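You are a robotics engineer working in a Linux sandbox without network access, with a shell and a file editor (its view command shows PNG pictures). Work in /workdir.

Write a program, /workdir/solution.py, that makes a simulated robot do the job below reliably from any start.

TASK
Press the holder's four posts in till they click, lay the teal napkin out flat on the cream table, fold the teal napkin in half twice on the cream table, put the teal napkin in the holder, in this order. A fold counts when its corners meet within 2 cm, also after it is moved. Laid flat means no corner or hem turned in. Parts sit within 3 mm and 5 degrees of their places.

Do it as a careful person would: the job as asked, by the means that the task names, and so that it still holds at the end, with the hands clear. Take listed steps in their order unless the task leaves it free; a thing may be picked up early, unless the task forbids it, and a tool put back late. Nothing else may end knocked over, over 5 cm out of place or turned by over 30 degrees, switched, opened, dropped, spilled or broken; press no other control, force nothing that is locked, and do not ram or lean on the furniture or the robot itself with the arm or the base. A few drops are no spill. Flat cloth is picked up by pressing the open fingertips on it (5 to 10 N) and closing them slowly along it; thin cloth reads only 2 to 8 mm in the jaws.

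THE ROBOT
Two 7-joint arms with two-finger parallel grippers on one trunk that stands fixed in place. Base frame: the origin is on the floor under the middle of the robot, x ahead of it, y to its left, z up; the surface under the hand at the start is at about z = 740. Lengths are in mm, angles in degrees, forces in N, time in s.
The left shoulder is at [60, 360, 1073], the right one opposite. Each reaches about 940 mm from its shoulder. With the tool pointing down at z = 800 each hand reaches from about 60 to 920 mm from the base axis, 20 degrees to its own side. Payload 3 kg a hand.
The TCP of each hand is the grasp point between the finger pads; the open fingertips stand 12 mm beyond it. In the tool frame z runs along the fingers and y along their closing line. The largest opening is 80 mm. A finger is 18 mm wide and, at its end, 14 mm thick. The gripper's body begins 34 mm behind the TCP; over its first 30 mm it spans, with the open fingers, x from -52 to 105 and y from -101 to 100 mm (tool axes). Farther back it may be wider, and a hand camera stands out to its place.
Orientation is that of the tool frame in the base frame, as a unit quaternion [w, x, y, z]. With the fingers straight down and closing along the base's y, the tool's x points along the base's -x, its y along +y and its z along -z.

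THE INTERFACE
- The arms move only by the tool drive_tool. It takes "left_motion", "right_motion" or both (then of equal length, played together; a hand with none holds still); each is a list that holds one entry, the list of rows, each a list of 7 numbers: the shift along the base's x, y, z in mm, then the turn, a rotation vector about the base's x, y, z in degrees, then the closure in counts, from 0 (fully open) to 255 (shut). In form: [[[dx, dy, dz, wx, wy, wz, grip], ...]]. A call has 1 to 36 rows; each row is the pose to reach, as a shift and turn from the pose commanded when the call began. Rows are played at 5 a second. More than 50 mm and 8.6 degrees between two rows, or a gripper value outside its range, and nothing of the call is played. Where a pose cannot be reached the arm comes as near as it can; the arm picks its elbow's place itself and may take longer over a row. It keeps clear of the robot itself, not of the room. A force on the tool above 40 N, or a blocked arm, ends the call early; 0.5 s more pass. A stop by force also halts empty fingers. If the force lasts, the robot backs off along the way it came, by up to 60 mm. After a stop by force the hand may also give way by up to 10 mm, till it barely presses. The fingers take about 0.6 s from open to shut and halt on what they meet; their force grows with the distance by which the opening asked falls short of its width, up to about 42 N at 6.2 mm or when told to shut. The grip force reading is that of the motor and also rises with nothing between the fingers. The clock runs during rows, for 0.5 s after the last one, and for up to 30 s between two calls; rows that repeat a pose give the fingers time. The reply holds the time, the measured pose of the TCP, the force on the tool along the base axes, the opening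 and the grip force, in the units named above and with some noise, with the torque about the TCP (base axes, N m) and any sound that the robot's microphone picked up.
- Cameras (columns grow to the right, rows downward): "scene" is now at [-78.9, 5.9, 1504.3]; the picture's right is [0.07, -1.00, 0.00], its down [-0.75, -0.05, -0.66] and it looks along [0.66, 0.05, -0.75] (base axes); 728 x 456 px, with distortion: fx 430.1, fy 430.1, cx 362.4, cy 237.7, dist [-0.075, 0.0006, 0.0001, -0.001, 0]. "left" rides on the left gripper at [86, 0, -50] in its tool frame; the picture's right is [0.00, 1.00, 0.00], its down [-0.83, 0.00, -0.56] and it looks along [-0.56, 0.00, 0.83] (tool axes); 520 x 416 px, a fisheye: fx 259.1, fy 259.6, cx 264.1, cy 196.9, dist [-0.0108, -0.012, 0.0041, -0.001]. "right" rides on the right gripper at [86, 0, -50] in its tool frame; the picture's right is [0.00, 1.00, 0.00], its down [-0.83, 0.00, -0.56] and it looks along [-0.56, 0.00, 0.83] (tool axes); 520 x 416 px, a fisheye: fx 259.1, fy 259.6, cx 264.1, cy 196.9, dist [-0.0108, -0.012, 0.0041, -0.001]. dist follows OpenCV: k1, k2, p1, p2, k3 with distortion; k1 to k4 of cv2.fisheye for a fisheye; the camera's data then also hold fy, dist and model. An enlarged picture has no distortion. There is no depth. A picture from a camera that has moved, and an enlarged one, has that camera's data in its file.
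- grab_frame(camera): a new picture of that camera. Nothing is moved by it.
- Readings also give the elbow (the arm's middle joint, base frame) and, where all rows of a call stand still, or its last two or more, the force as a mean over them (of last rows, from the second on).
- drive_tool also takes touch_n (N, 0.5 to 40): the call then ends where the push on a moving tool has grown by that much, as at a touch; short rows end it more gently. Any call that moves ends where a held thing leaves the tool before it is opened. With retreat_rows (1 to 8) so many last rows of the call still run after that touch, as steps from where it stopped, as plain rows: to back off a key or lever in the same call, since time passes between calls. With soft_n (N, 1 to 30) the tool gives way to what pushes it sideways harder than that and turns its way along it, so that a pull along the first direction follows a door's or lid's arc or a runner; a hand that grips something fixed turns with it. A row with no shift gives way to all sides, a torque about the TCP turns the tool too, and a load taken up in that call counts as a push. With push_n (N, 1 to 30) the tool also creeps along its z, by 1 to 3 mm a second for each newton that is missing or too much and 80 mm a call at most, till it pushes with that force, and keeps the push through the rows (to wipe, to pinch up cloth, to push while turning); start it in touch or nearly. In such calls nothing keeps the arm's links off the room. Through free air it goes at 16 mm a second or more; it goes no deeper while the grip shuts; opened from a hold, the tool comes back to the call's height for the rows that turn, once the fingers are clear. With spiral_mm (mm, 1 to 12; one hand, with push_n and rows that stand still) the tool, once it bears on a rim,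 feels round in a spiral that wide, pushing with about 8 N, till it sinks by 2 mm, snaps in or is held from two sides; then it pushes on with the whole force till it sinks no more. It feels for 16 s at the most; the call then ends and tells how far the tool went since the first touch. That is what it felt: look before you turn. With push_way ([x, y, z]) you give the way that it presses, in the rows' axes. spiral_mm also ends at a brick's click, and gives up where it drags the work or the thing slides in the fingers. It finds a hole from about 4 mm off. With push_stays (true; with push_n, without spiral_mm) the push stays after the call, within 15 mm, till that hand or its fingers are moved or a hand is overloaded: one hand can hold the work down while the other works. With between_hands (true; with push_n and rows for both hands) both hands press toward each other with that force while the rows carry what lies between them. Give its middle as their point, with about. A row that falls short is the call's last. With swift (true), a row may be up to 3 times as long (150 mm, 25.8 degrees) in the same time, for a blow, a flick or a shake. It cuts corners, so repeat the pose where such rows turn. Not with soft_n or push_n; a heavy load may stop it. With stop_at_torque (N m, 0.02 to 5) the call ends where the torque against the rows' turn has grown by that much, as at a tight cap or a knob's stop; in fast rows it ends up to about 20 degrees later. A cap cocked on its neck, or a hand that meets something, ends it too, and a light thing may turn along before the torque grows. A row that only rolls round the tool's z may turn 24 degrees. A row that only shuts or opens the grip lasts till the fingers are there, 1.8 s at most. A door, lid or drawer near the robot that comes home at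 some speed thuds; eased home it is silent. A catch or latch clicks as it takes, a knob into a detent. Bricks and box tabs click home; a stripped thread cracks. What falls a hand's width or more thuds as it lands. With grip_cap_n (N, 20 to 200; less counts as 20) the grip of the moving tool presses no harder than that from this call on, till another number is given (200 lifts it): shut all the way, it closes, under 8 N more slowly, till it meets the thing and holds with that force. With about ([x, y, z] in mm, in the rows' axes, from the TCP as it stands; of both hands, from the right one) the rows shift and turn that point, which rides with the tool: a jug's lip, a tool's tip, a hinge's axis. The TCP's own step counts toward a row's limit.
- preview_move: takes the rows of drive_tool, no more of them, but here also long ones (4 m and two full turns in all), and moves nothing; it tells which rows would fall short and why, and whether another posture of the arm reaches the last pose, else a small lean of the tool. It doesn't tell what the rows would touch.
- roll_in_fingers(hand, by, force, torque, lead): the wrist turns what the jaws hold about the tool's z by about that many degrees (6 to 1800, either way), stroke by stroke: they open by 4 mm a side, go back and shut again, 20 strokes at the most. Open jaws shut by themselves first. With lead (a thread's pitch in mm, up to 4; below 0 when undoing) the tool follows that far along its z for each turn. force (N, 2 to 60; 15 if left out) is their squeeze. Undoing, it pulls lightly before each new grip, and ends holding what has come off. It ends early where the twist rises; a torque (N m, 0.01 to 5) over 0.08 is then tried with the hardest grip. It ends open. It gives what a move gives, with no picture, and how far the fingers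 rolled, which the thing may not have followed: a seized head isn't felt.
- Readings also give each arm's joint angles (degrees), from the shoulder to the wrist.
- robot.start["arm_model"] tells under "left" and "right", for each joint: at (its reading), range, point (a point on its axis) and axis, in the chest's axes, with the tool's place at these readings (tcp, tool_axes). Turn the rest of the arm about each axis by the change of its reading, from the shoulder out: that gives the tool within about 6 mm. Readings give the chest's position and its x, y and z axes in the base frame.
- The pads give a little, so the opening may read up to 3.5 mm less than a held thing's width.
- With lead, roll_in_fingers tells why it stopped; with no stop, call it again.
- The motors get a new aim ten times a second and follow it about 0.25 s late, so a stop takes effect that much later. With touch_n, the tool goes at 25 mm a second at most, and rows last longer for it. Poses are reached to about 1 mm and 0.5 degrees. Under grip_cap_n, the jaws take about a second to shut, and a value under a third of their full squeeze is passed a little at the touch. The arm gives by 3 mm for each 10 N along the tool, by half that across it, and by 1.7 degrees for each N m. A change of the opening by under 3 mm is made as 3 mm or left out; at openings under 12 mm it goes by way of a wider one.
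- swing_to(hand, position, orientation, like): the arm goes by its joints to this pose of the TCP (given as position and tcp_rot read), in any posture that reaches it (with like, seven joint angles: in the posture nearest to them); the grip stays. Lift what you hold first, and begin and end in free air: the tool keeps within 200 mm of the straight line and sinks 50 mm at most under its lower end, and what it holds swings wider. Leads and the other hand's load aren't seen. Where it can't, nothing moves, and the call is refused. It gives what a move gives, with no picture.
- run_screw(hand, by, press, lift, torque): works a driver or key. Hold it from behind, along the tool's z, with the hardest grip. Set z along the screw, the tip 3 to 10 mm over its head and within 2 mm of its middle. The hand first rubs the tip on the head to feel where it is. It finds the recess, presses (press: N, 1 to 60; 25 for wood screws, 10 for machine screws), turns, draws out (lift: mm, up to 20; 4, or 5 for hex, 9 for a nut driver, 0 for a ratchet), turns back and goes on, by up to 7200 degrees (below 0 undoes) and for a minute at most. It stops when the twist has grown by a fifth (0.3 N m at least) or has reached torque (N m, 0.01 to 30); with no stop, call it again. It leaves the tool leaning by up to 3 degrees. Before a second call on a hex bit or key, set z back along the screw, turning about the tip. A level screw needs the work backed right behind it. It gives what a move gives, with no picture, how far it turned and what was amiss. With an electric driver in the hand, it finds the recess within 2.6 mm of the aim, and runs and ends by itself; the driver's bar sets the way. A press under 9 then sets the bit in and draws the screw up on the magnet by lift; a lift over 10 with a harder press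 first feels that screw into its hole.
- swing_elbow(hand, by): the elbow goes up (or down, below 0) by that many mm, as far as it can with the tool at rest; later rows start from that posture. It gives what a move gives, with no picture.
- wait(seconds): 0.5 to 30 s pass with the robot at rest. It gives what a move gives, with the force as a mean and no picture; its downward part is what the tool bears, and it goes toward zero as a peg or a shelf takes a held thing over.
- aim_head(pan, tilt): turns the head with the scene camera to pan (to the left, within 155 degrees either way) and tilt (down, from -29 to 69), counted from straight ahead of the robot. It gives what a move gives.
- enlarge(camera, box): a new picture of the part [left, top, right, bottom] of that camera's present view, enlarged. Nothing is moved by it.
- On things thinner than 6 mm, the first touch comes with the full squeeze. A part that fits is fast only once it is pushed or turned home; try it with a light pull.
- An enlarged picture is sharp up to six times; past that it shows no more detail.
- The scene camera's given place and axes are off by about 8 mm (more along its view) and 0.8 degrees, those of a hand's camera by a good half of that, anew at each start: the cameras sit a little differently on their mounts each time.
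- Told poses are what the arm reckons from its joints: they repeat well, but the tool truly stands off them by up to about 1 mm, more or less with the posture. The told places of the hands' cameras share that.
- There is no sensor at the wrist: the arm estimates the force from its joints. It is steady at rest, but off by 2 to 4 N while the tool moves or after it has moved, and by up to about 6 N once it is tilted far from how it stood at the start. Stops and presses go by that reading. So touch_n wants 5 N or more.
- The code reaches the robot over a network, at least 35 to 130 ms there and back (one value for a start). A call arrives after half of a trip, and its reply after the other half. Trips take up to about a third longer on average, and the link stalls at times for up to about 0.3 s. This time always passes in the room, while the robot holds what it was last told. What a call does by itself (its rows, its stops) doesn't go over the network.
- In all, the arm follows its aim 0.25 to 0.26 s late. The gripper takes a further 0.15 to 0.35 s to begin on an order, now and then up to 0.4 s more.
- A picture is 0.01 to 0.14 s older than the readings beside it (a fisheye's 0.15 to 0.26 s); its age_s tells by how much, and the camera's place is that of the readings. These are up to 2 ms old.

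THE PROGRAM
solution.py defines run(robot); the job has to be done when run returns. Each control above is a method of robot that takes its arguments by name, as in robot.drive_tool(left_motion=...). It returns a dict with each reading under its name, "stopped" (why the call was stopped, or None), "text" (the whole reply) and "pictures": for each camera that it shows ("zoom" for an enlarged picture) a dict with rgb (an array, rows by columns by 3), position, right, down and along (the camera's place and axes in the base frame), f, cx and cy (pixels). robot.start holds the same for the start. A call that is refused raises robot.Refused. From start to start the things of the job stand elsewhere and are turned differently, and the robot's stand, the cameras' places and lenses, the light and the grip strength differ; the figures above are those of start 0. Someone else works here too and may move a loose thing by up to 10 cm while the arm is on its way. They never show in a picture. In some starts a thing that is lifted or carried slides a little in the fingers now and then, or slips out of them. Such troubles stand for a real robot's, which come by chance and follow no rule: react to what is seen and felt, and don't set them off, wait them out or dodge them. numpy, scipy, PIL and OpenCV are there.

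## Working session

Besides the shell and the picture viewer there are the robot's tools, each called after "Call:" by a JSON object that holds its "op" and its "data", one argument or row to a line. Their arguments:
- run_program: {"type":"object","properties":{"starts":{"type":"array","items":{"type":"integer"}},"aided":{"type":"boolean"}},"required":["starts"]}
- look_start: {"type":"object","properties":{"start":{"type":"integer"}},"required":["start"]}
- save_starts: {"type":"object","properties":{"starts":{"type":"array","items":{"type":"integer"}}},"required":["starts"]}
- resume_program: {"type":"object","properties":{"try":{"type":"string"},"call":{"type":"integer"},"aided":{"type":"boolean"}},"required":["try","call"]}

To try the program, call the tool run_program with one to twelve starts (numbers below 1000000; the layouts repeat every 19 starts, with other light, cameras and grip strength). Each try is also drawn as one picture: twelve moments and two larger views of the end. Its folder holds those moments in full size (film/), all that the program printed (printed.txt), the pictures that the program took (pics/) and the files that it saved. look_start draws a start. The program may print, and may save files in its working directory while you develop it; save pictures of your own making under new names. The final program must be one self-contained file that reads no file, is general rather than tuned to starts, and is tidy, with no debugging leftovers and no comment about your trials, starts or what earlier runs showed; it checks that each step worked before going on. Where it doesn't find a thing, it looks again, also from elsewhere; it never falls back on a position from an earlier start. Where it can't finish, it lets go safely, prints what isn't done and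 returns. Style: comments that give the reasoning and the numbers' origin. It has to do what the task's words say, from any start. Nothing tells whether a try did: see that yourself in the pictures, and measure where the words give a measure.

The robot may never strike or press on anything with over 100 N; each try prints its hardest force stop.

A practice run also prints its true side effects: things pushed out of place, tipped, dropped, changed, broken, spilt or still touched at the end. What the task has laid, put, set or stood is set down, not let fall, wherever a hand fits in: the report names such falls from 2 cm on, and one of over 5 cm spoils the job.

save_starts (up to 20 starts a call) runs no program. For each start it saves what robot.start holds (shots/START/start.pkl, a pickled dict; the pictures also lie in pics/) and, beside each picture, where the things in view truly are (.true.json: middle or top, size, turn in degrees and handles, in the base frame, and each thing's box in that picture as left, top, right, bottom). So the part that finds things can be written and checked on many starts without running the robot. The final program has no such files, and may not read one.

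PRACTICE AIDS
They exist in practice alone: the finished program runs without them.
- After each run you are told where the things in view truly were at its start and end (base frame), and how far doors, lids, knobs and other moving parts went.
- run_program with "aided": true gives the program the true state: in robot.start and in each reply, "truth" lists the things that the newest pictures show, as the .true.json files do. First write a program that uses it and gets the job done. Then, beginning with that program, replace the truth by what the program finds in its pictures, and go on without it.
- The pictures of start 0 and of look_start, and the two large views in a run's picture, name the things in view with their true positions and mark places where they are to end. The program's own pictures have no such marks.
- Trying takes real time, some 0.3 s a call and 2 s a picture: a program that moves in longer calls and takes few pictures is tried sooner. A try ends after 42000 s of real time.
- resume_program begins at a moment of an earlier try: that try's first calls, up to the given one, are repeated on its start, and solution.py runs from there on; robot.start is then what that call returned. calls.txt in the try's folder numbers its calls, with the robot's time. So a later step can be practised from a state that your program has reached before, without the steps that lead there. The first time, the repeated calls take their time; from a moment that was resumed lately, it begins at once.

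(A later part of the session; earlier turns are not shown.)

```bash
cd /workdir && cat > /tmp/e4.py <<'EOF'
import sys; sys.path.insert(0,'/tmp')
from ed import *
between(F,'''        ahead = heading(angle)
        for lean in (0, 8''','    def lift_way','''        ahead = heading(angle)
        places = {hand: middle + SIDE[hand] * self.gap / 2 * left_of(ahead) for hand in self.yaws}
        # Where a wrist runs out of turn, it twists the cloth a little.
        yaws = {hand: np.clip(np.clip(yaw + angle, *(bearing(hand, places[hand]) + 0.99 * np.array(ROLL_RANGE[hand]))),
                              yaw + angle - 20, yaw + angle + 20) for hand, yaw in self.yaws.items()}
        for lean in (0, 8, -8, 16, -16, 24, -24, 32, 40, 48, 56):
            poses = {hand: Pose(at(places[hand], z), yaws[hand], lean * ahead + self.splays[hand] * left_of(ahead))
                     for hand in places}
            if all(reaches(hand, pose) for hand, pose in poses.items()):
                return poses
        return None

''')
sub(F,'''        self.pinches = {}

''','''        self.pinches = {}
        self.raked = {}     # to which side of its heading each hand has raked: 1, -1, or 0 for a plain pinch

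''')
sub(F,'''        push = max(pinch.push for pinch in pinches.values())
''','''        push = max(pinch.push for pinch in pinches.values())
        self.raked.update({h: round(unit(pinches[h].sweep) @ heading(pose.yaw + 90)) for h, pose in poses.items()})
''')
between(F,'    def let_go(','    def iron_out(','''    def let_go(self, way=-1):
        """Opens the jaws and rises. After a rake the finger that stood still does so again; with `way` 1, the other."""
        self.set_down()
        jaws = min(FULL_OPEN, 14 + max(pinch.jaws for pinch in self.pinches.values()))
        self.work_jaws(jaws, {h: way * self.raked[h] * jaws / 2 * heading(pose.yaw + 90) for h, pose in self.poses().items()}, 10)
        if way > 0: probe(self, "open"); self.shift(2 * UP, speed=30); self.shift(at(45 * heading(Hold(self.poses()).angle), 0), speed=30)  # DEV
        self.rise()

''')
sub(F,'''EDGE_INSET = 12.0           # an edge is held so far in from its ends''','''EDGE_INSET = {"left": 24.0, "right": 14.0}     # from an edge's ends; the corners are at the left one''')
sub(F,'def hem_pinch(corner, inward, along):','def hem_pinch(hand, corner, inward):')
sub(F,'''    return Pinch(corner + HEM_INSET''','''    along = -SIDE[hand] * left_of(inward) * np.sign(inward @ heading(10))
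    return Pinch(corner + HEM_INSET''') if 0 else None
sub(F,'def hem_pinch(hand, corner, inward):','def hem_pinch(corner, inward, along):')
sub(F,'def edge_pinch(corner, inward, along, layers):','def edge_pinch(corner, inward, along, layers):')
sub(F,'''    jaws = EDGE_JAWS[layers]
    return Pinch(corner + (jaws / 2 - 6) * inward + EDGE_INSET * along,''','''    jaws = EDGE_JAWS[layers]
    return Pinch(corner + (jaws / 2 - 6) * inward + EDGE_INSET["left" if along[1] < 0 else "right"] * along,''')
sub(F,'push=15.0','push=12.0')
between(C,'    def is_bare(','    def open_spot(','')
sub(G,'''        along = {hand: -SIDE[hand] * left_of(inward) for hand in HANDS}''','''        along = {hand: -SIDE[hand] * np.sign(inward[0]) * left_of(inward) for hand in HANDS}''')
sub(G,'''        if held and hands.carry(route(Hold(hands.poses()))[:5], 160, rest=3):
            return True
        hands.let_go()
        return False
''','''        if not held:
            hands.shift(-18 * UP, speed=40)
            hands.let_go()
        return held
''')
sub(G,'by its ends, and lifts it along a route; True','by its ends, if a route then leads on; True')
between(G,'    def fold_way(','    def strip_misfit(','''    def arc(self, hold, hem, ahead, foot):
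        """The last quarter of a fold, up to 30 mm over the lower half, which lies `ahead` of its hem.

        The fingertips end `foot` short of that hem, and keep inside the circle that would draw the cloth taut.
        """
        marks = [[NAPKIN / 2, 4] + (NAPKIN / 2 - foot - slack) * heading(turn)
                 for turn, slack in ((102, 26), (119, 26), (135, 22), (151, 12), (164, 10))] + [(foot + 1, 30)]
        return [hold.poses(hem + s * ahead, TOUCH_Z + z, wrap(angle_of(ahead), 180)) for s, z in marks]

    def fold_over(self, way, hem, ahead, foot, spans):
        """Goes that way and on along the arc; True if the hands still hold at its end.

        The hands' cameras see where the lower half's corners have come to lie, and the arc is set by that.
        They are to end {hand: span} to each side of the middle between the hands.
        """
        hands, hold = self.hands, Hold(self.hands.poses())
        for part, speed in ((slice(0, 3), 140), (slice(3, 4), 100)):
            if not hands.carry(way + self.arc(hold, hem, ahead, foot)[part], speed, rest=2):
                return False
            way, line, middles = [], np.sign(ahead[0]) * left_of(ahead), {}
            for hand in HANDS:
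                view, out = self.room.look(hand), SIDE[hand] * line
                found = find_corner(view, self.room.cream[hand], hem + spans[hand] * out, ahead, -out, 50.0)
                keep(self.room, "arc", view, hand); log("  lying", hand, found and ((found[0] - spans[hand] * out - hem) @ np.array([ahead, line]).T, near_truth(self.rig, found[0], ahead, -out)))  # DEV
                if found is not None:
                    middles[hand] = found[0] - spans[hand] * out
            if len(middles) == 2:
                # The ends are a span apart along the line, so what they differ by square to it is the hem's turn.
                ahead = unit(ahead - line * ((middles["left"] - middles["right"]) @ ahead) / sum(spans.values()))
            hem = np.mean(list(middles.values()), 0) if middles else hem
        return hands.carry(self.arc(hold, hem, ahead, foot)[4:], 70)

    def fold_first(self, outline):
        """Lifts the napkin by its near hem, lays its lower half down aslant, and comes back over that.

        Aslant, because the hands can't stand behind each other as close as the second fold would need.
        """
        hands, ahead, foot = self.hands, heading(SLANT), HEM_INSET + 3
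        hem, hang = self.spot - NAPKIN / 4 * ahead, NAPKIN - HEM_INSET
        # The lower hem is drawn along the table for 100 mm before more of the cloth comes down, so it trails.
        marks = ((-140, hang + 8), (-40, hang - 14), (35, hang - 58), (NAPKIN / 2 + 8, hang - NAPKIN / 2 - 8))

        def run_up(hold):
            return [hold.poses(hem + s * ahead, TOUCH_Z + z, SLANT) for s, z in marks]

        def lift(hold):
            return hold.lift_way(hem + marks[0][0] * ahead, TOUCH_Z + hang + 35, SLANT)

        def route(hold):    # the cameras have to be on the side of the lower hem
            return max(map(abs, hold.yaws.values())) < 45 and lift(hold) + run_up(hold) + self.arc(hold, hem, ahead, foot)

        if self.take_edge(outline, 180, hem_pinch, route):
            if hands.carry(lift(Hold(hands.poses())), 180):
                hands.draw_taut(Hold(hands.poses()).gap + 40, 3.0)
                probe(hands, "hang")  # DEV
                if self.fold_over(run_up(Hold(hands.poses())), hem, ahead, foot, dict.fromkeys(HANDS, NAPKIN / 2)):
                    return hands.iron_out()
            hands.let_go()

    def fold_second(self, outline):
        """Draws the strip nearer by its near end, till the hands reach its far end, and lays the one on the other."""
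        hands, ahead, foot = self.hands, outline.side(180)[0], EDGE_JAWS[2] - 6
        drawn = max(0.0, (outline.box[0] - self.spot[0] + 105) / -ahead[0])
        hem = outline.box[:2] + (drawn - NAPKIN / 2) * ahead

        def run_up(hold):
            return [hold.poses(hem + s * ahead, TOUCH_Z + z, wrap(angle_of(ahead), 180))
                    for s, z in ((NAPKIN - foot - 6, 30), (NAPKIN - foot - 12, 34), (NAPKIN / 2 + 65, 85))]

        if self.take_edge(outline, 180, functools.partial(edge_pinch, layers=2),
                          lambda hold: run_up(hold) + self.arc(hold, hem, ahead, foot)):
            hold = Hold(hands.poses())
            hands.carry(run_up(hold)[:1], 70)
            probe(hands, "drawn")  # DEV
            if self.fold_over(run_up(hold)[1:], hem, ahead, foot, {hand: hold.gap / 2 + EDGE_INSET[hand] for hand in HANDS}):
                hands.shift(-16 * UP, speed=40)
                hands.press(3.0, HANDS)
                probe(hands, "down")  # DEV
            hands.let_go(1)

''')
between(G,'    def fetch_holder(','    def is_loaded(','''    def fetch_holder(self, outline):
        """Slides the holder to where both hands reach it, just to the right of the folded napkin."""
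        room = self.room
        room.slide_holder(np.array([580.0, outline.points[:, 1].min() - 155, 90 * round(room.holder[2] / 90)]), 10.0, 10.0)

    def load(self, outline):
        """Takes the folded napkin by its far edge, where the corners are, and lays it down between the posts."""
        hands, holder = self.hands, self.room.holder
        angle, hang = wrap(holder[2], 90), NAPKIN / 2 - EDGE_LOOP
        # The crease passes 15 mm over the posts; at the end the hands' bodies are just over them.
        marks = ((-95, hang + 70), (-100, hang + 8), (-60, hang - 15), (-10, 75), (30, 36), (NAPKIN / 4 - EDGE_LOOP, 22))

        def route(hold):
            lay = [hold.poses(holder[:2] + s * heading(angle), HOLDER_Z + TIP + z, angle) for s, z in marks]
            high = HOLDER_Z + TIP + marks[0][1]
            over = hold.lift_way(holder[:2] + marks[0][0] * heading(angle), high, angle)
            return [poses and {h: pose.at_height(high) for h, pose in poses.items()} for poses in over] + lay[1:]

        if self.take_edge(outline, SLANT + 90, functools.partial(edge_pinch, layers=4), route):
            way = route(Hold(hands.poses()))
            if hands.carry(way[:5], 130, rest=4):
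                probe(hands, "hang")  # DEV
                hands.carry(way[5:], 70)
            probe(hands, "down")  # DEV
            hands.let_go()

''')
between(G,'EDGE_LOOP = {','SLANT =','EDGE_LOOP = 50.0        # how much of the folded napkin is in the jaws when they hold its edge\n')
between(G,'PACKET_Y =','TEAL_AREA','')
sub(G,'self.room.lane - 5])','80.0])')
EOF
python3 /tmp/e4.py; python3 src/build.py z40.py state=055_start11; cat > /tmp/t21.py <<'EOF'
import sys; sys.path.insert(0,'/tmp')
from off import *
class O:
    def __init__(s,box,length,width): s.box,s.length,s.width=np.array(box),length,width
    side=m.Outline.side
for run,lane,hy in(('055_start11',86,-333),('055_start0',133,-283),('055_start5',74,-333),('055_start2',133,-283),('055_start7',183,-235)):
    R=room_for(run); R.seated={0,1,2,3}; R.lane=lane; n=m.Napkin(R); R.holder=np.array([n.spot[0]+85,hy,0.]); H=n.hands
    def te(o,facing,f,route):
        out,reach=o.side(facing); inward=-out; half=o.side(facing+90)[1]
        al={h:-m.SIDE[h]*np.sign(inward[0])*m.left_of(inward) for h in m.HANDS}
        p=H.plan({h:f(o.box[:2]+reach*out-half*al[h],inward,al[h]) for h in m.HANDS},route); print(run[-7:],o.box.round(),p)
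    n.take_edge=te
    for x in (600,660): n.fold_first(O([x,lane,0],372,372))
    for d in(-25,25): n.fold_second(O([n.spot[0]+d,80-d,30],372,186))
    R.holder=np.array([580.,-210,0]); n.load(O([n.spot[0]-15,72,30],186,186))
EOF
python3 /tmp/t21.py | sed 's/  */ /g'
```

```text
2390 lines
start11 [600 86 0] {'left': <[418. 239. 752.9] yaw 0 lean [-6. -0.]>, 'right': <[418. -67. 752.9] yaw 0 lean [-6. -0.]>}
start11 [660 86 0] {'left': <[478. 239. 752.9] yaw 0 lean [-6. -0.]>, 'right': <[478. -67. 752.] yaw 0 lean [0. 0.]>}
start11 [630. 105. 30.] {'left': <[451.7 81.8 752. ] yaw -60 lean [ 0. -0.]>, 'right': <[525.7 -46.4 753.4] yaw 120 lean [-5. 8.7]>}
start11 [680. 55. 30.] {'left': <[501.7 31.8 752.7] yaw -60 lean [ 2.5 -4.3]>, 'right': <[575.7 -96.4 753.4] yaw 120 lean [-5. 8.7]>}
start11 [640. 72. 30.] None
_start0 [600 133 0] {'left': <[418. 286. 753.9] yaw 0 lean [-15. -0.]>, 'right': <[418. -20. 752.] yaw 0 lean [0. 0.]>}
_start0 [660 133 0] {'left': <[478. 286. 752.9] yaw 0 lean [-6. -0.]>, 'right': <[478. -20. 752.] yaw 0 lean [0. 0.]>}
_start0 [630. 105. 30.] {'left': <[451.7 81.8 752. ] yaw -60 lean [ 0. -0.]>, 'right': <[525.7 -46.4 753.4] yaw 120 lean [-5. 8.7]>}
_start0 [680. 55. 30.] {'left': <[501.7 31.8 752.7] yaw -60 lean [ 2.5 -4.3]>, 'right': <[575.7 -96.4 753.4] yaw 120 lean [-5. 8.7]>}
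_start0 [640. 72. 30.] None
_start5 [600 74 0] {'left': <[418. 227. 752.9] yaw 0 lean [-6. -0.]>, 'right': <[418. -79. 752.9] yaw 0 lean [-6. -0.]>}
_start5 [660 74 0] {'left': <[478. 227. 752.9] yaw 0 lean [-6. -0.]>, 'right': <[478. -79. 752.] yaw 0 lean [0. 0.]>}
_start5 [630. 105. 30.] {'left': <[451.7 81.8 752. ] yaw -60 lean [ 0. -0.]>, 'right': <[525.7 -46.4 753.4] yaw 120 lean [-5. 8.7]>}
_start5 [680. 55. 30.] {'left': <[501.7 31.8 752.7] yaw -60 lean [ 2.5 -4.3]>, 'right': <[575.7 -96.4 753.4] yaw 120 lean [-5. 8.7]>}
_start5 [640. 72. 30.] None
_start2 [600 133 0] {'left': <[418. 286. 753.9] yaw 0 lean [-15. -0.]>, 'right': <[418. -20. 752.] yaw 0 lean [0. 0.]>}
_start2 [660 133 0] {'left': <[478. 286. 752.9] yaw 0 lean [-6. -0.]>, 'right': <[478. -20. 752.] yaw 0 lean [0. 0.]>}
_start2 [595. 105. 30.] {'left': <[416.7 81.8 752.7] yaw -60 lean [-2.5 4.3]>, 'right': <[490.7 -46.4 753.4] yaw 120 lean [-5. 8.7]>}
_start2 [645. 55. 30.] {'left': <[466.7 31.8 752. ] yaw -60 lean [ 0. -0.]>, 'right': <[540.7 -96.4 753.4] yaw 120 lean [-5. 8.7]>}
_start2 [605. 72. 30.] {'left': <[627.7 164.8 753.4] yaw -60 lean [ 5. -8.7]>, 'right': <[701.7 36.6 753.4] yaw 120 lean [-5. 8.7]>}
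_start7 [600 183 0] {'left': <[418. 336. 753.9] yaw 0 lean [-15. -0.]>, 'right': <[418. 30. 752.] yaw 0 lean [0. 0.]>}
_start7 [660 183 0] {'left': <[478. 336. 752.9] yaw 0 lean [-6. -0.]>, 'right': <[478. 30. 752.] yaw 0 lean [0. 0.]>}
_start7 [595. 105. 30.] {'left': <[416.7 81.8 752.7] yaw -60 lean [-2.5 4.3]>, 'right': <[490.7 -46.4 753.4] yaw 120 lean [-5. 8.7]>}
_start7 [645. 55. 30.] None
_start7 [605. 72. 30.] None
```

```bash
cd /workdir && wc -l src/*.py && cat src/g_napkin.py
```

```text
   379 src/a_core.py
   290 src/b_vision.py
    63 src/base0.py
    20 src/build.py
   305 src/c_room.py
   438 src/d_posts.py
    34 src/dev.py
   177 src/e_shape.py
   301 src/f_cloth.py
   408 src/g_napkin.py
    19 src/h_main.py
    13 src/layouts.py
    28 src/sheet.py
    26 src/x1.py
    31 src/x2.py
     8 src/x3.py
    24 src/x4.py
     0 src/z0.py
    15 src/z1.py
    24 src/z10.py
    17 src/z11.py
     8 src/z12.py
     5 src/z13.py
     3 src/z14.py
    36 src/z15.py
    29 src/z16.py
    10 src/z17.py
     3 src/z18.py
     4 src/z19.py
    93 src/z2.py
    27 src/z20.py
    55 src/z21.py
   110 src/z22.py
    61 src/z23.py
    66 src/z24.py
    73 src/z25.py
    66 src/z26.py
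    65 src/z27.py
    18 src/z28.py
    59 src/z29.py
    74 src/z3.py
    76 src/z30.py
    33 src/z31.py
    45 src/z32.py
    72 src/z33.py
    75 src/z34.py
    99 src/z35.py
   111 src/z36.py
    28 src/z37.py
    40 src/z38.py
   122 src/z39.py
    47 src/z4.py
     6 src/z40.py
    63 src/z5.py
    53 src/z6.py
    45 src/z6h.py
    55 src/z7.py
     3 src/z8.py
    19 src/z9.py
    14 src/zcom.py
    46 src/zdev.py
  4537 total
# ---- Steps 2 to 4: the napkin ----

WIDEST_HOLD = 340.0     # two corners of a hem are held about 310 apart
EDGE_LOOP = 50.0        # how much of the folded napkin is in the jaws when they hold its edge
SLANT = -60.0           # the way in which the first fold is laid; both arms still reach round it
TEAL_AREA = (NAPKIN - LINE) ** 2
POINTED = 28.5          # between the bluntness of an open corner and that of one turned in
NEAT, PASSABLE, ASKEW = 12.0, 17.0, 50.0
NEAREST_X = 310.0       # the hands fold up no closer to the trunk


class Napkin:
    """Lays the napkin flat, folds it twice and puts it in the holder."""

    def __init__(self, room):
        self.room, self.rig, self.hands = room, room.rig, Hands(room)
        self.near = room.table[0] - TABLE_SIZE[0] / 2
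        self.laid = None    # where the hands last let go, and the way they were going
        self.chance = np.random.default_rng(0)

    @property
    def spot(self):
        """Where the napkin is folded: at 655 mm both wrists are well bent, if the far wall leaves room."""
        return np.array([min(655.0, self.room.table[0] + 48), 80.0])

    def clear_lane(self):
        """Slides the holder to the table's right edge; the work is done between it and the block."""
        room = self.room
        room.slide_holder(np.array([self.spot[0] + 85, room.table[1] - TABLE_SIZE[1] / 2 + 142,
                                    90 * round(room.holder[2] / 90)]), 15.0, 8.0)
        room.refind_block()
        right = placed(rectangle(HOLDER_SIDE, HOLDER_SIDE), room.holder)[:, 1].max()
        left = placed(rectangle(*BLOCK_SIZE), room.block)[:, 1].min()
        room.lane = min(right + 280, max((right + left) / 2, left - 225))
        log("lane", round(self.room.lane), "near", round(self.near), "between", round(right), round(left)); dump_state(room)  # DEV

    def see(self, tag="", level=TABLE_Z + 2):
        """The napkin's outline from the head, which turns if it has to search."""
        room = self.room
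        room.park()
        for aim in HEAD_AIMS:
            view, cream = room.look_from(aim), room.cream["scene"]
            rough = Outline(view, cream, room.table, level)
            if rough.found:
                low, high = rough.points.min(0) - 60, rough.points.max(0) + 60
                view = self.rig.enlarge(view, [(x, y, level) for x in (low[0], high[0]) for y in (low[1], high[1])])
                outline = Outline(view, cream, room.table, level)
                if outline.found:
                    keep(room, tag, view); log("SEE", tag, outline.box.round(), round(outline.length), round(outline.width), "fill", round(outline.fill, 3), "cell", round(outline.least_cell, 2), "area", round(outline.area / 1000), "C", sum(t.true for t in outline.tips), told(self.rig), "t", round(self.rig.now["time_s"]))  # DEV
                    return outline
        raise Trouble("the napkin is not to be seen")

    def sight(self, outline, pinches, poses):
        """Hovers and returns each hand's (view, shift of the cloth from the outline); None if that fails."""
        if not self.hands.hover(pinches, poses):
            log("  hover failed", self.hands.poses())  # DEV
            return None
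        sights = {}
        for hand, pinch in pinches.items():
            view = self.room.look(hand)
            shift, agreement = outline.shift_to(view, self.room.cream[hand], pinch.place)
            keep(self.room, "hover", view, hand); log("  shift", hand, shift, round(agreement, 2))  # DEV
            if agreement < 0.5:     # it has been moved; cloth that is in its place scores 0.8 and more
                return None
            sights[hand] = view, shift
        # Closer than 150 mm the arms dodge each other, and the left one meets the wall: so the hands keep their gap.
        hold = Hold(poses)
        if 0 < hold.gap < 175:
            line = left_of(heading(hold.angle))
            mean = np.mean([shift @ line for _, shift in sights.values()])
            sights = {hand: (view, shift + (mean - shift @ line) * line) for hand, (view, shift) in sights.items()}
        return sights

    def lay_way(self, hold, end, angle, length, hang, way=1):
        """The way that lifts a cloth of that length, which hangs `hang` deep, and lays it down behind the hands.

        They stop at `end`. Where the reach allows, the hem first touches on a slope of 1 in 3, so it trails and
        cannot tuck under; from then on the hands go ahead faster than they sink, which draws the cloth straight.
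        """
        ahead = way * heading(angle)
        for lead in (125, 90, 60, 35, 10):
            start = end - (length + lead) * ahead
            if start[0] > NEAREST_X and hold.poses(start, TOUCH_Z + hang + 35, angle):
                break
        marks = ((length + lead, hang + 5), (length - 25, hang - 50), (55, 32), (22, 9), (0, 8))
        return (hold.lift_way(start, TOUCH_Z + hang + 35, angle),
                [hold.poses(end - back * ahead, TOUCH_Z + z, angle) for back, z in marks])

    # -- laying it flat --

    def open_corner(self, place, out):
        """Brushes out the corner near that place; returns where it is, and whether it then ends in a point."""
        room, found = self.room, None
        for brushed in (False, True):
            stroke = self.hands.stroke(place, out)
            if stroke is None:
                break
            hand, way = stroke
            room.park([OTHER[hand]])
            room.travel(hand, way[0].at_height(TRAVEL_Z), rest=1)
            view = room.look(hand)
            found = find_tip(view, room.cream[hand], place, out)
            keep(room, "corner", view, hand); log("  corner", hand, place.astype(int), found and (found[0].astype(int), found[1]), corner_truth(self.rig, view, place))  # DEV
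            if found is None:
                break
            way, place = [pose.moved(at(found[0] - place, 0)) for pose in way], found[0]
            if not brushed and all(room.clear(hand, pose, 0.0) for pose in way):
                room.travel(hand, way[0].at_height(TRAVEL_Z))
                self.hands.brush(hand, way)
        return place, found is not None and found[1] < POINTED

    def trailed(self, place):
        """How far behind the hands a place lay when they last let go."""
        return 0.0 if self.laid is None else (self.laid[0] - place) @ self.laid[1]

    def lay_flat(self):
        """Takes the napkin up and lays it down till it lies flat, and returns its outline."""
        tucks, by_hem = 0, False
        for _ in range(20):
            outline = self.see("s0")
            if outline.area > 0.72 * TEAL_AREA and outline.fill > 0.83:
                # Corners that were held by their tips may have turned under; a brush would set that crease.
                every = by_hem or outline.least_cell > 0.78 and outline.area > 0.96 * TEAL_AREA
                corners = [self.open_corner(tip.place, out) for tip, out in sorted(outline.corners(), key=lambda c: c[1][1])
                           if tip.opening < 135 and (every or self.trailed(tip.place) > 190)]
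                blunt = [place for place, pointed in corners if not pointed]
                outline = self.see("s0b")
                # A hem turned in leaves its cells under 0.7; ridges left by the fingers take them to 0.72 at worst.
                if (len(corners) == 4 and not blunt and outline.least_cell > 0.7 and outline.fill > 0.935
                        and outline.area > 0.955 * TEAL_AREA):
                    log('FLAT')  # DEV
                    return outline
                for tip in outline.tips:
                    tip.blunt = any(dist(tip.place, place) < 45 for place in blunt)
                tucks += outline.area > 0.85 * TEAL_AREA and any(self.trailed(place) > 190 for place in blunt)
                log(" blunt", [b.astype(int) for b in blunt], "tucks", tucks)  # DEV
            for _, pinches, angle, way in self.moves(outline):
                by_hem = any(next(iter(pinches.values())).sweep)
                # A corner that stays turned in after hanging free is creased under; face down, it can be brushed open.
                flip = tucks >= (1 if by_hem else 3)
                if self.spread(outline, pinches, angle, -way if flip else way):
                    log(" flipped" * flip)  # DEV
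                    tucks, by_hem = (0, False) if flip else (tucks, by_hem)
                    break
            else:
                raise Trouble("no part of the napkin can be reached")
        raise Trouble("the napkin would not lie flat")

    def tip_worth(self, tip):
        """How likely a tip is one of the napkin's corners; they hang lowest, so they trail when it is laid down."""
        if tip.blunt:
            return 0.0
        return ((3.0 if tip.true else np.interp(tip.opening, (60, 100, 140), (1.6, 1.0, 0.2)))
                + np.interp(self.trailed(tip.place), (70, 220), (0, 2)))

    def pair_worth(self, outline, a, b):
        """How likely two tips are the ends of one hem; from those the napkin hangs flat."""
        span, line = dist(a.place, b.place), unit(b.place - a.place)
        worth = self.tip_worth(a) + self.tip_worth(b) + np.interp(span, (150, 340, 390, 430), (0, 1.5, 1.5, -3))
        # Between opposite corners the outline is much longer than a hem.
        worth += np.interp(abs(wrap(a.along - b.along, outline.girth)), (400, 480), (0, -5))
        # A true corner's hems run off at 135 degrees to its way out.
        return worth + sum(np.interp(tip.out @ way, (-0.96, -0.86, -0.5, -0.2), (-2, 1.5, 1.5, 0))
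                           for tip, way in ((a, line), (b, -line)) if tip.true)

    def tip_pinch(self, tip):
        """A blunt tip may be a corner that is turned in; the pinch keeps behind that, or it would set the crease."""
        depth = 48 if tip.blunt else 28 if tip.true else np.interp(tip.opening, (100, 115), (28, 48))
        return Pinch(tip.place - depth * tip.out, angle_of(tip.out) + 90, slack=60)

    def moves(self, outline):
        """(worth, pinches, angle, way) of the ways to take the napkin up and lay it down more open.

        An edge is drawn the way it faces, so the cloth doesn't turn over in the fingers.
        """
        moves = []
        for left, right in itertools.permutations(outline.tips, 2):
            span, angle = dist(left.place, right.place), wrap(angle_of(left.place - right.place) - 90)
            pinches = {"left": self.tip_pinch(left), "right": self.tip_pinch(right)}
            # The arms need more room when one hand is behind the other, and most with the right one ahead.
            if dist(*(pinch.place for pinch in pinches.values())) < np.interp(angle, (-60, -30, 35, 60), (260, 165, 165, 210)):
                continue
            if -60 < angle < 100:
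                worth = self.pair_worth(outline, left, right) - abs(angle) / 50
                way = 1 if ((left.place + right.place) / 2 - outline.middle) @ heading(angle) > 0 else -1
                moves.append((worth, pinches, 0, way))
                if (300 < span < 385 and outline.area > 0.63 * TEAL_AREA
                        and all(tip.opening < 122 and not tip.blunt for tip in (left, right))):
                    rakes = {hand: hem_pinch(tip.place, -way * heading(angle), -SIDE[hand] * heading(angle + 90))
                             for hand, tip in zip(HANDS, (left, right))}
                    moves.append((worth + 3, rakes, 0, way))
        for tip, hand, angle in itertools.product(outline.tips, HANDS, (-35, -15)):
            moves.append((self.tip_worth(tip) - 1.5 - angle / 70, {hand: self.tip_pinch(tip)}, angle, 1))
        # Some chance keeps a move that achieved nothing from coming again and again.
        return sorted(moves, key=lambda move: -move[0] - 0.6 * self.chance.random())

    def spread(self, outline, pinches, angle, way):
        """Takes the napkin up by those pinches, draws it taut and lays it down; False if no way is found."""
        hands = self.hands
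        size = (350.0, 320.0) if len(pinches) == 2 else (450.0, 420.0)
        end = np.array([max(780, self.near + 400) if way > 0 else max(400, self.near + 20), self.room.lane])
        end[1] += 200 * heading(angle)[1]

        def route(hold):
            lift = self.lay_way(hold, end, angle, *size, way)[0]
            hold.gap = hold.gap and max(hold.gap, 290.0 if any(pinches["left"].sweep) else WIDEST_HOLD)
            return lift + self.lay_way(hold, end, angle, *size, way)[1]

        poses = hands.plan(pinches, route)
        if poses is None:
            return False
        log(" move", "hem" if any(next(iter(pinches.values())).sweep) else "tips", way, {h: p.place.astype(int) for h, p in pinches.items()})  # DEV
        sights = self.sight(outline, pinches, poses)
        if sights is None:
            return True
        poses = {hand: pose.moved(at(sights[hand][1], 0)) for hand, pose in poses.items()}
        hands.pinch(poses)
        for hand, pose in poses.items():
            deeper = pose.moved(at(12 * unit(outline.middle - pose.p[:2]), 0))
            if not hands.holds(hand) and self.room.clear(hand, deeper, 56.0):
                hands.pinch({hand: deeper}, 56.0)
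        if all(map(hands.holds, poses)):
            if hands.carry(route(Hold(hands.poses()))[:5], 200):
                hands.draw_taut(WIDEST_HOLD, 8.0)
            log("  hang", round(Hold(hands.poses()).gap), [self.rig.width(h) for h in poses], told(self.rig))  # DEV
            hands.carry(self.lay_way(Hold(hands.poses()), end, angle, *size, way)[1], 150)
            self.laid = end, way * heading(angle)
        hands.let_go()
        return True

    # -- folding --

    def take_edge(self, outline, facing, pinch_at, route):
        """Takes up the edge that faces about that way by its ends, if a route then leads on; True if both hands hold."""
        hands, inward = self.hands, -outline.side(facing)[0]
        along = {hand: -SIDE[hand] * np.sign(inward[0]) * left_of(inward) for hand in HANDS}
        corners = {hand: min(outline.tips, key=lambda tip: tip.place @ (inward + along[hand])).place for hand in HANDS}
        pinches = {hand: pinch_at(corners[hand], inward, along[hand]) for hand in HANDS}
        poses = hands.plan(pinches, route)
        sights = poses and self.sight(outline, pinches, poses)
        if not sights:
            log("  no edge", poses, {h: hands.stances(h, p) for h, p in pinches.items()})  # DEV
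            return False
        for hand, (view, shift) in sights.items():
            found = find_corner(view, self.room.cream[hand], corners[hand] + shift, inward, along[hand], 22.0)
            poses[hand] = poses[hand].moved(at(shift if found is None else found[0] - corners[hand], 0))
            log("  end", hand, shift, found and found[0] - corners[hand], found and near_truth(self.rig, found[0], inward, along[hand]))  # DEV
        held = hands.pinch(poses)
        probe(hands, "held")  # DEV
        if not held:
            hands.shift(-18 * UP, speed=40)
            hands.let_go()
        return held

    def arc(self, hold, hem, ahead, foot):
        """The last quarter of a fold, up to 30 mm over the lower half, which lies `ahead` of its hem.

        The fingertips end `foot` short of that hem, and keep inside the circle that would draw the cloth taut.
        """
        marks = [[NAPKIN / 2, 4] + (NAPKIN / 2 - foot - slack) * heading(turn)
                 for turn, slack in ((102, 26), (119, 26), (135, 22), (151, 12), (164, 10))] + [(foot + 1, 30)]
        return [hold.poses(hem + s * ahead, TOUCH_Z + z, wrap(angle_of(ahead), 180)) for s, z in marks]

    def fold_over(self, way, hem, ahead, foot, spans):
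        """Goes that way and on along the arc; True if the hands still hold at its end.

        The hands' cameras see where the lower half's corners have come to lie, and the arc is set by that.
        They are to end {hand: span} to each side of the middle between the hands.
        """
        hands, hold = self.hands, Hold(self.hands.poses())
        for part, speed in ((slice(0, 3), 140), (slice(3, 4), 100)):
            if not hands.carry(way + self.arc(hold, hem, ahead, foot)[part], speed, rest=2):
                return False
            way, line, middles = [], np.sign(ahead[0]) * left_of(ahead), {}
            for hand in HANDS:
                view, out = self.room.look(hand), SIDE[hand] * line
                found = find_corner(view, self.room.cream[hand], hem + spans[hand] * out, ahead, -out, 50.0)
                keep(self.room, "arc", view, hand); log("  lying", hand, found and ((found[0] - spans[hand] * out - hem) @ np.array([ahead, line]).T, near_truth(self.rig, found[0], ahead, -out)))  # DEV
                if found is not None:
                    middles[hand] = found[0] - spans[hand] * out
            if len(middles) == 2:
                # The ends are a span apart along the line, so what they differ by square to it is the hem's turn.
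                ahead = unit(ahead - line * ((middles["left"] - middles["right"]) @ ahead) / sum(spans.values()))
            hem = np.mean(list(middles.values()), 0) if middles else hem
        return hands.carry(self.arc(hold, hem, ahead, foot)[4:], 70)

    def fold_first(self, outline):
        """Lifts the napkin by its near hem, lays its lower half down aslant, and comes back over that.

        Aslant, because the hands can't stand behind each other as close as the second fold would need.
        """
        hands, ahead, foot = self.hands, heading(SLANT), HEM_INSET + 3
        hem, hang = self.spot - NAPKIN / 4 * ahead, NAPKIN - HEM_INSET
        # The lower hem is drawn along the table for 100 mm before more of the cloth comes down, so it trails.
        marks = ((-140, hang + 8), (-40, hang - 14), (35, hang - 58), (NAPKIN / 2 + 8, hang - NAPKIN / 2 - 8))

        def run_up(hold):
            return [hold.poses(hem + s * ahead, TOUCH_Z + z, SLANT) for s, z in marks]

        def lift(hold):
            return hold.lift_way(hem + marks[0][0] * ahead, TOUCH_Z + hang + 35, SLANT)

        def route(hold):    # the cameras have to be on the side of the lower hem
            return max(map(abs, hold.yaws.values())) < 45 and lift(hold) + run_up(hold) + self.arc(hold, hem, ahead, foot)

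        if self.take_edge(outline, 180, hem_pinch, route):
            if hands.carry(lift(Hold(hands.poses())), 180):
                hands.draw_taut(Hold(hands.poses()).gap + 40, 3.0)
                probe(hands, "hang")  # DEV
                if self.fold_over(run_up(Hold(hands.poses())), hem, ahead, foot, dict.fromkeys(HANDS, NAPKIN / 2)):
                    return hands.iron_out()
            hands.let_go()

    def fold_second(self, outline):
        """Draws the strip nearer by its near end, till the hands reach its far end, and lays the one on the other."""
        hands, ahead, foot = self.hands, outline.side(180)[0], EDGE_JAWS[2] - 6
        drawn = max(0.0, (outline.box[0] - self.spot[0] + 105) / -ahead[0])
        hem = outline.box[:2] + (drawn - NAPKIN / 2) * ahead

        def run_up(hold):
            return [hold.poses(hem + s * ahead, TOUCH_Z + z, wrap(angle_of(ahead), 180))
                    for s, z in ((NAPKIN - foot - 6, 30), (NAPKIN - foot - 12, 34), (NAPKIN / 2 + 65, 85))]

        if self.take_edge(outline, 180, functools.partial(edge_pinch, layers=2),
                          lambda hold: run_up(hold) + self.arc(hold, hem, ahead, foot)):
            hold = Hold(hands.poses())
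            hands.carry(run_up(hold)[:1], 70)
            probe(hands, "drawn")  # DEV
            if self.fold_over(run_up(hold)[1:], hem, ahead, foot, {hand: hold.gap / 2 + EDGE_INSET[hand] for hand in HANDS}):
                hands.shift(-16 * UP, speed=40)
                hands.press(3.0, HANDS)
                probe(hands, "down")  # DEV
            hands.let_go(1)

    def strip_misfit(self, outline):
        """About how far the corners are from meeting: each half sticks out by half of it."""
        return max(abs(outline.length - 367), 2 * abs(outline.width - 187), 400 * (0.955 - outline.fill))

    def square_misfit(self, outline):
        return max(2 * abs(outline.length - 190), 2 * abs(outline.width - 183), 400 * (0.955 - outline.fill))

    # -- into the holder --

    def fetch_holder(self, outline):
        """Slides the holder to where both hands reach it, just to the right of the folded napkin."""
        room = self.room
        room.slide_holder(np.array([580.0, outline.points[:, 1].min() - 155, 90 * round(room.holder[2] / 90)]), 10.0, 10.0)

    def load(self, outline):
        """Takes the folded napkin by its far edge, where the corners are, and lays it down between the posts."""
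        hands, holder = self.hands, self.room.holder
        angle, hang = wrap(holder[2], 90), NAPKIN / 2 - EDGE_LOOP
        # The crease passes 15 mm over the posts; at the end the hands' bodies are just over them.
        marks = ((-95, hang + 70), (-100, hang + 8), (-60, hang - 15), (-10, 75), (30, 36), (NAPKIN / 4 - EDGE_LOOP, 22))

        def route(hold):
            lay = [hold.poses(holder[:2] + s * heading(angle), HOLDER_Z + TIP + z, angle) for s, z in marks]
            high = HOLDER_Z + TIP + marks[0][1]
            over = hold.lift_way(holder[:2] + marks[0][0] * heading(angle), high, angle)
            return [poses and {h: pose.at_height(high) for h, pose in poses.items()} for poses in over] + lay[1:]

        if self.take_edge(outline, SLANT + 90, functools.partial(edge_pinch, layers=4), route):
            way = route(Hold(hands.poses()))
            if hands.carry(way[:5], 130, rest=4):
                probe(hands, "hang")  # DEV
                hands.carry(way[5:], 70)
            probe(hands, "down")  # DEV
            hands.let_go()

    def is_loaded(self, outline):
        own = (outline.points - self.room.holder[:2]) @ np.array([heading(self.room.holder[2]), heading(self.room.holder[2] + 90)]).T
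        return np.abs(own).max() < 125 and outline.length < 205 and outline.width > 145 and outline.fill > 0.88

    def halve(self, outline, fold, misfit):
        """Makes a fold and checks it; returns the folded napkin's outline, or None if it has come out wrong."""
        area = outline.area
        for _ in range(3):
            fold(outline)
            probe(self.hands, "after")  # DEV
            outline = self.see(fold.__name__)
            if outline.area < 0.92 * area:     # else it has not been got hold of
                break
        log(" misfit", round(misfit(outline)))  # DEV
        return outline if misfit(outline) < PASSABLE else None

    def put_in_holder(self, outline):
        """True once the folded napkin is seen to lie between the posts."""
        for _ in range(3):
            self.fetch_holder(outline)
            outline = self.see("fetched")
            if self.square_misfit(outline) > ASKEW:
                break
            self.load(outline)
            probe(self.hands, "after")  # DEV
            outline = self.see("loaded", HOLDER_Z + 6)
            if self.is_loaded(outline):
                return True
        return False

    def run(self):
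        """Where a step has failed its check, it all begins again with laying the napkin flat."""
        for _ in range(5):
            self.clear_lane()
            outline = self.halve(self.lay_flat(), self.fold_first, self.strip_misfit)
            outline = outline and self.halve(outline, self.fold_second, self.square_misfit)
            if outline and self.put_in_holder(outline):
                return
        raise Trouble("the napkin is not folded and in the holder")
```

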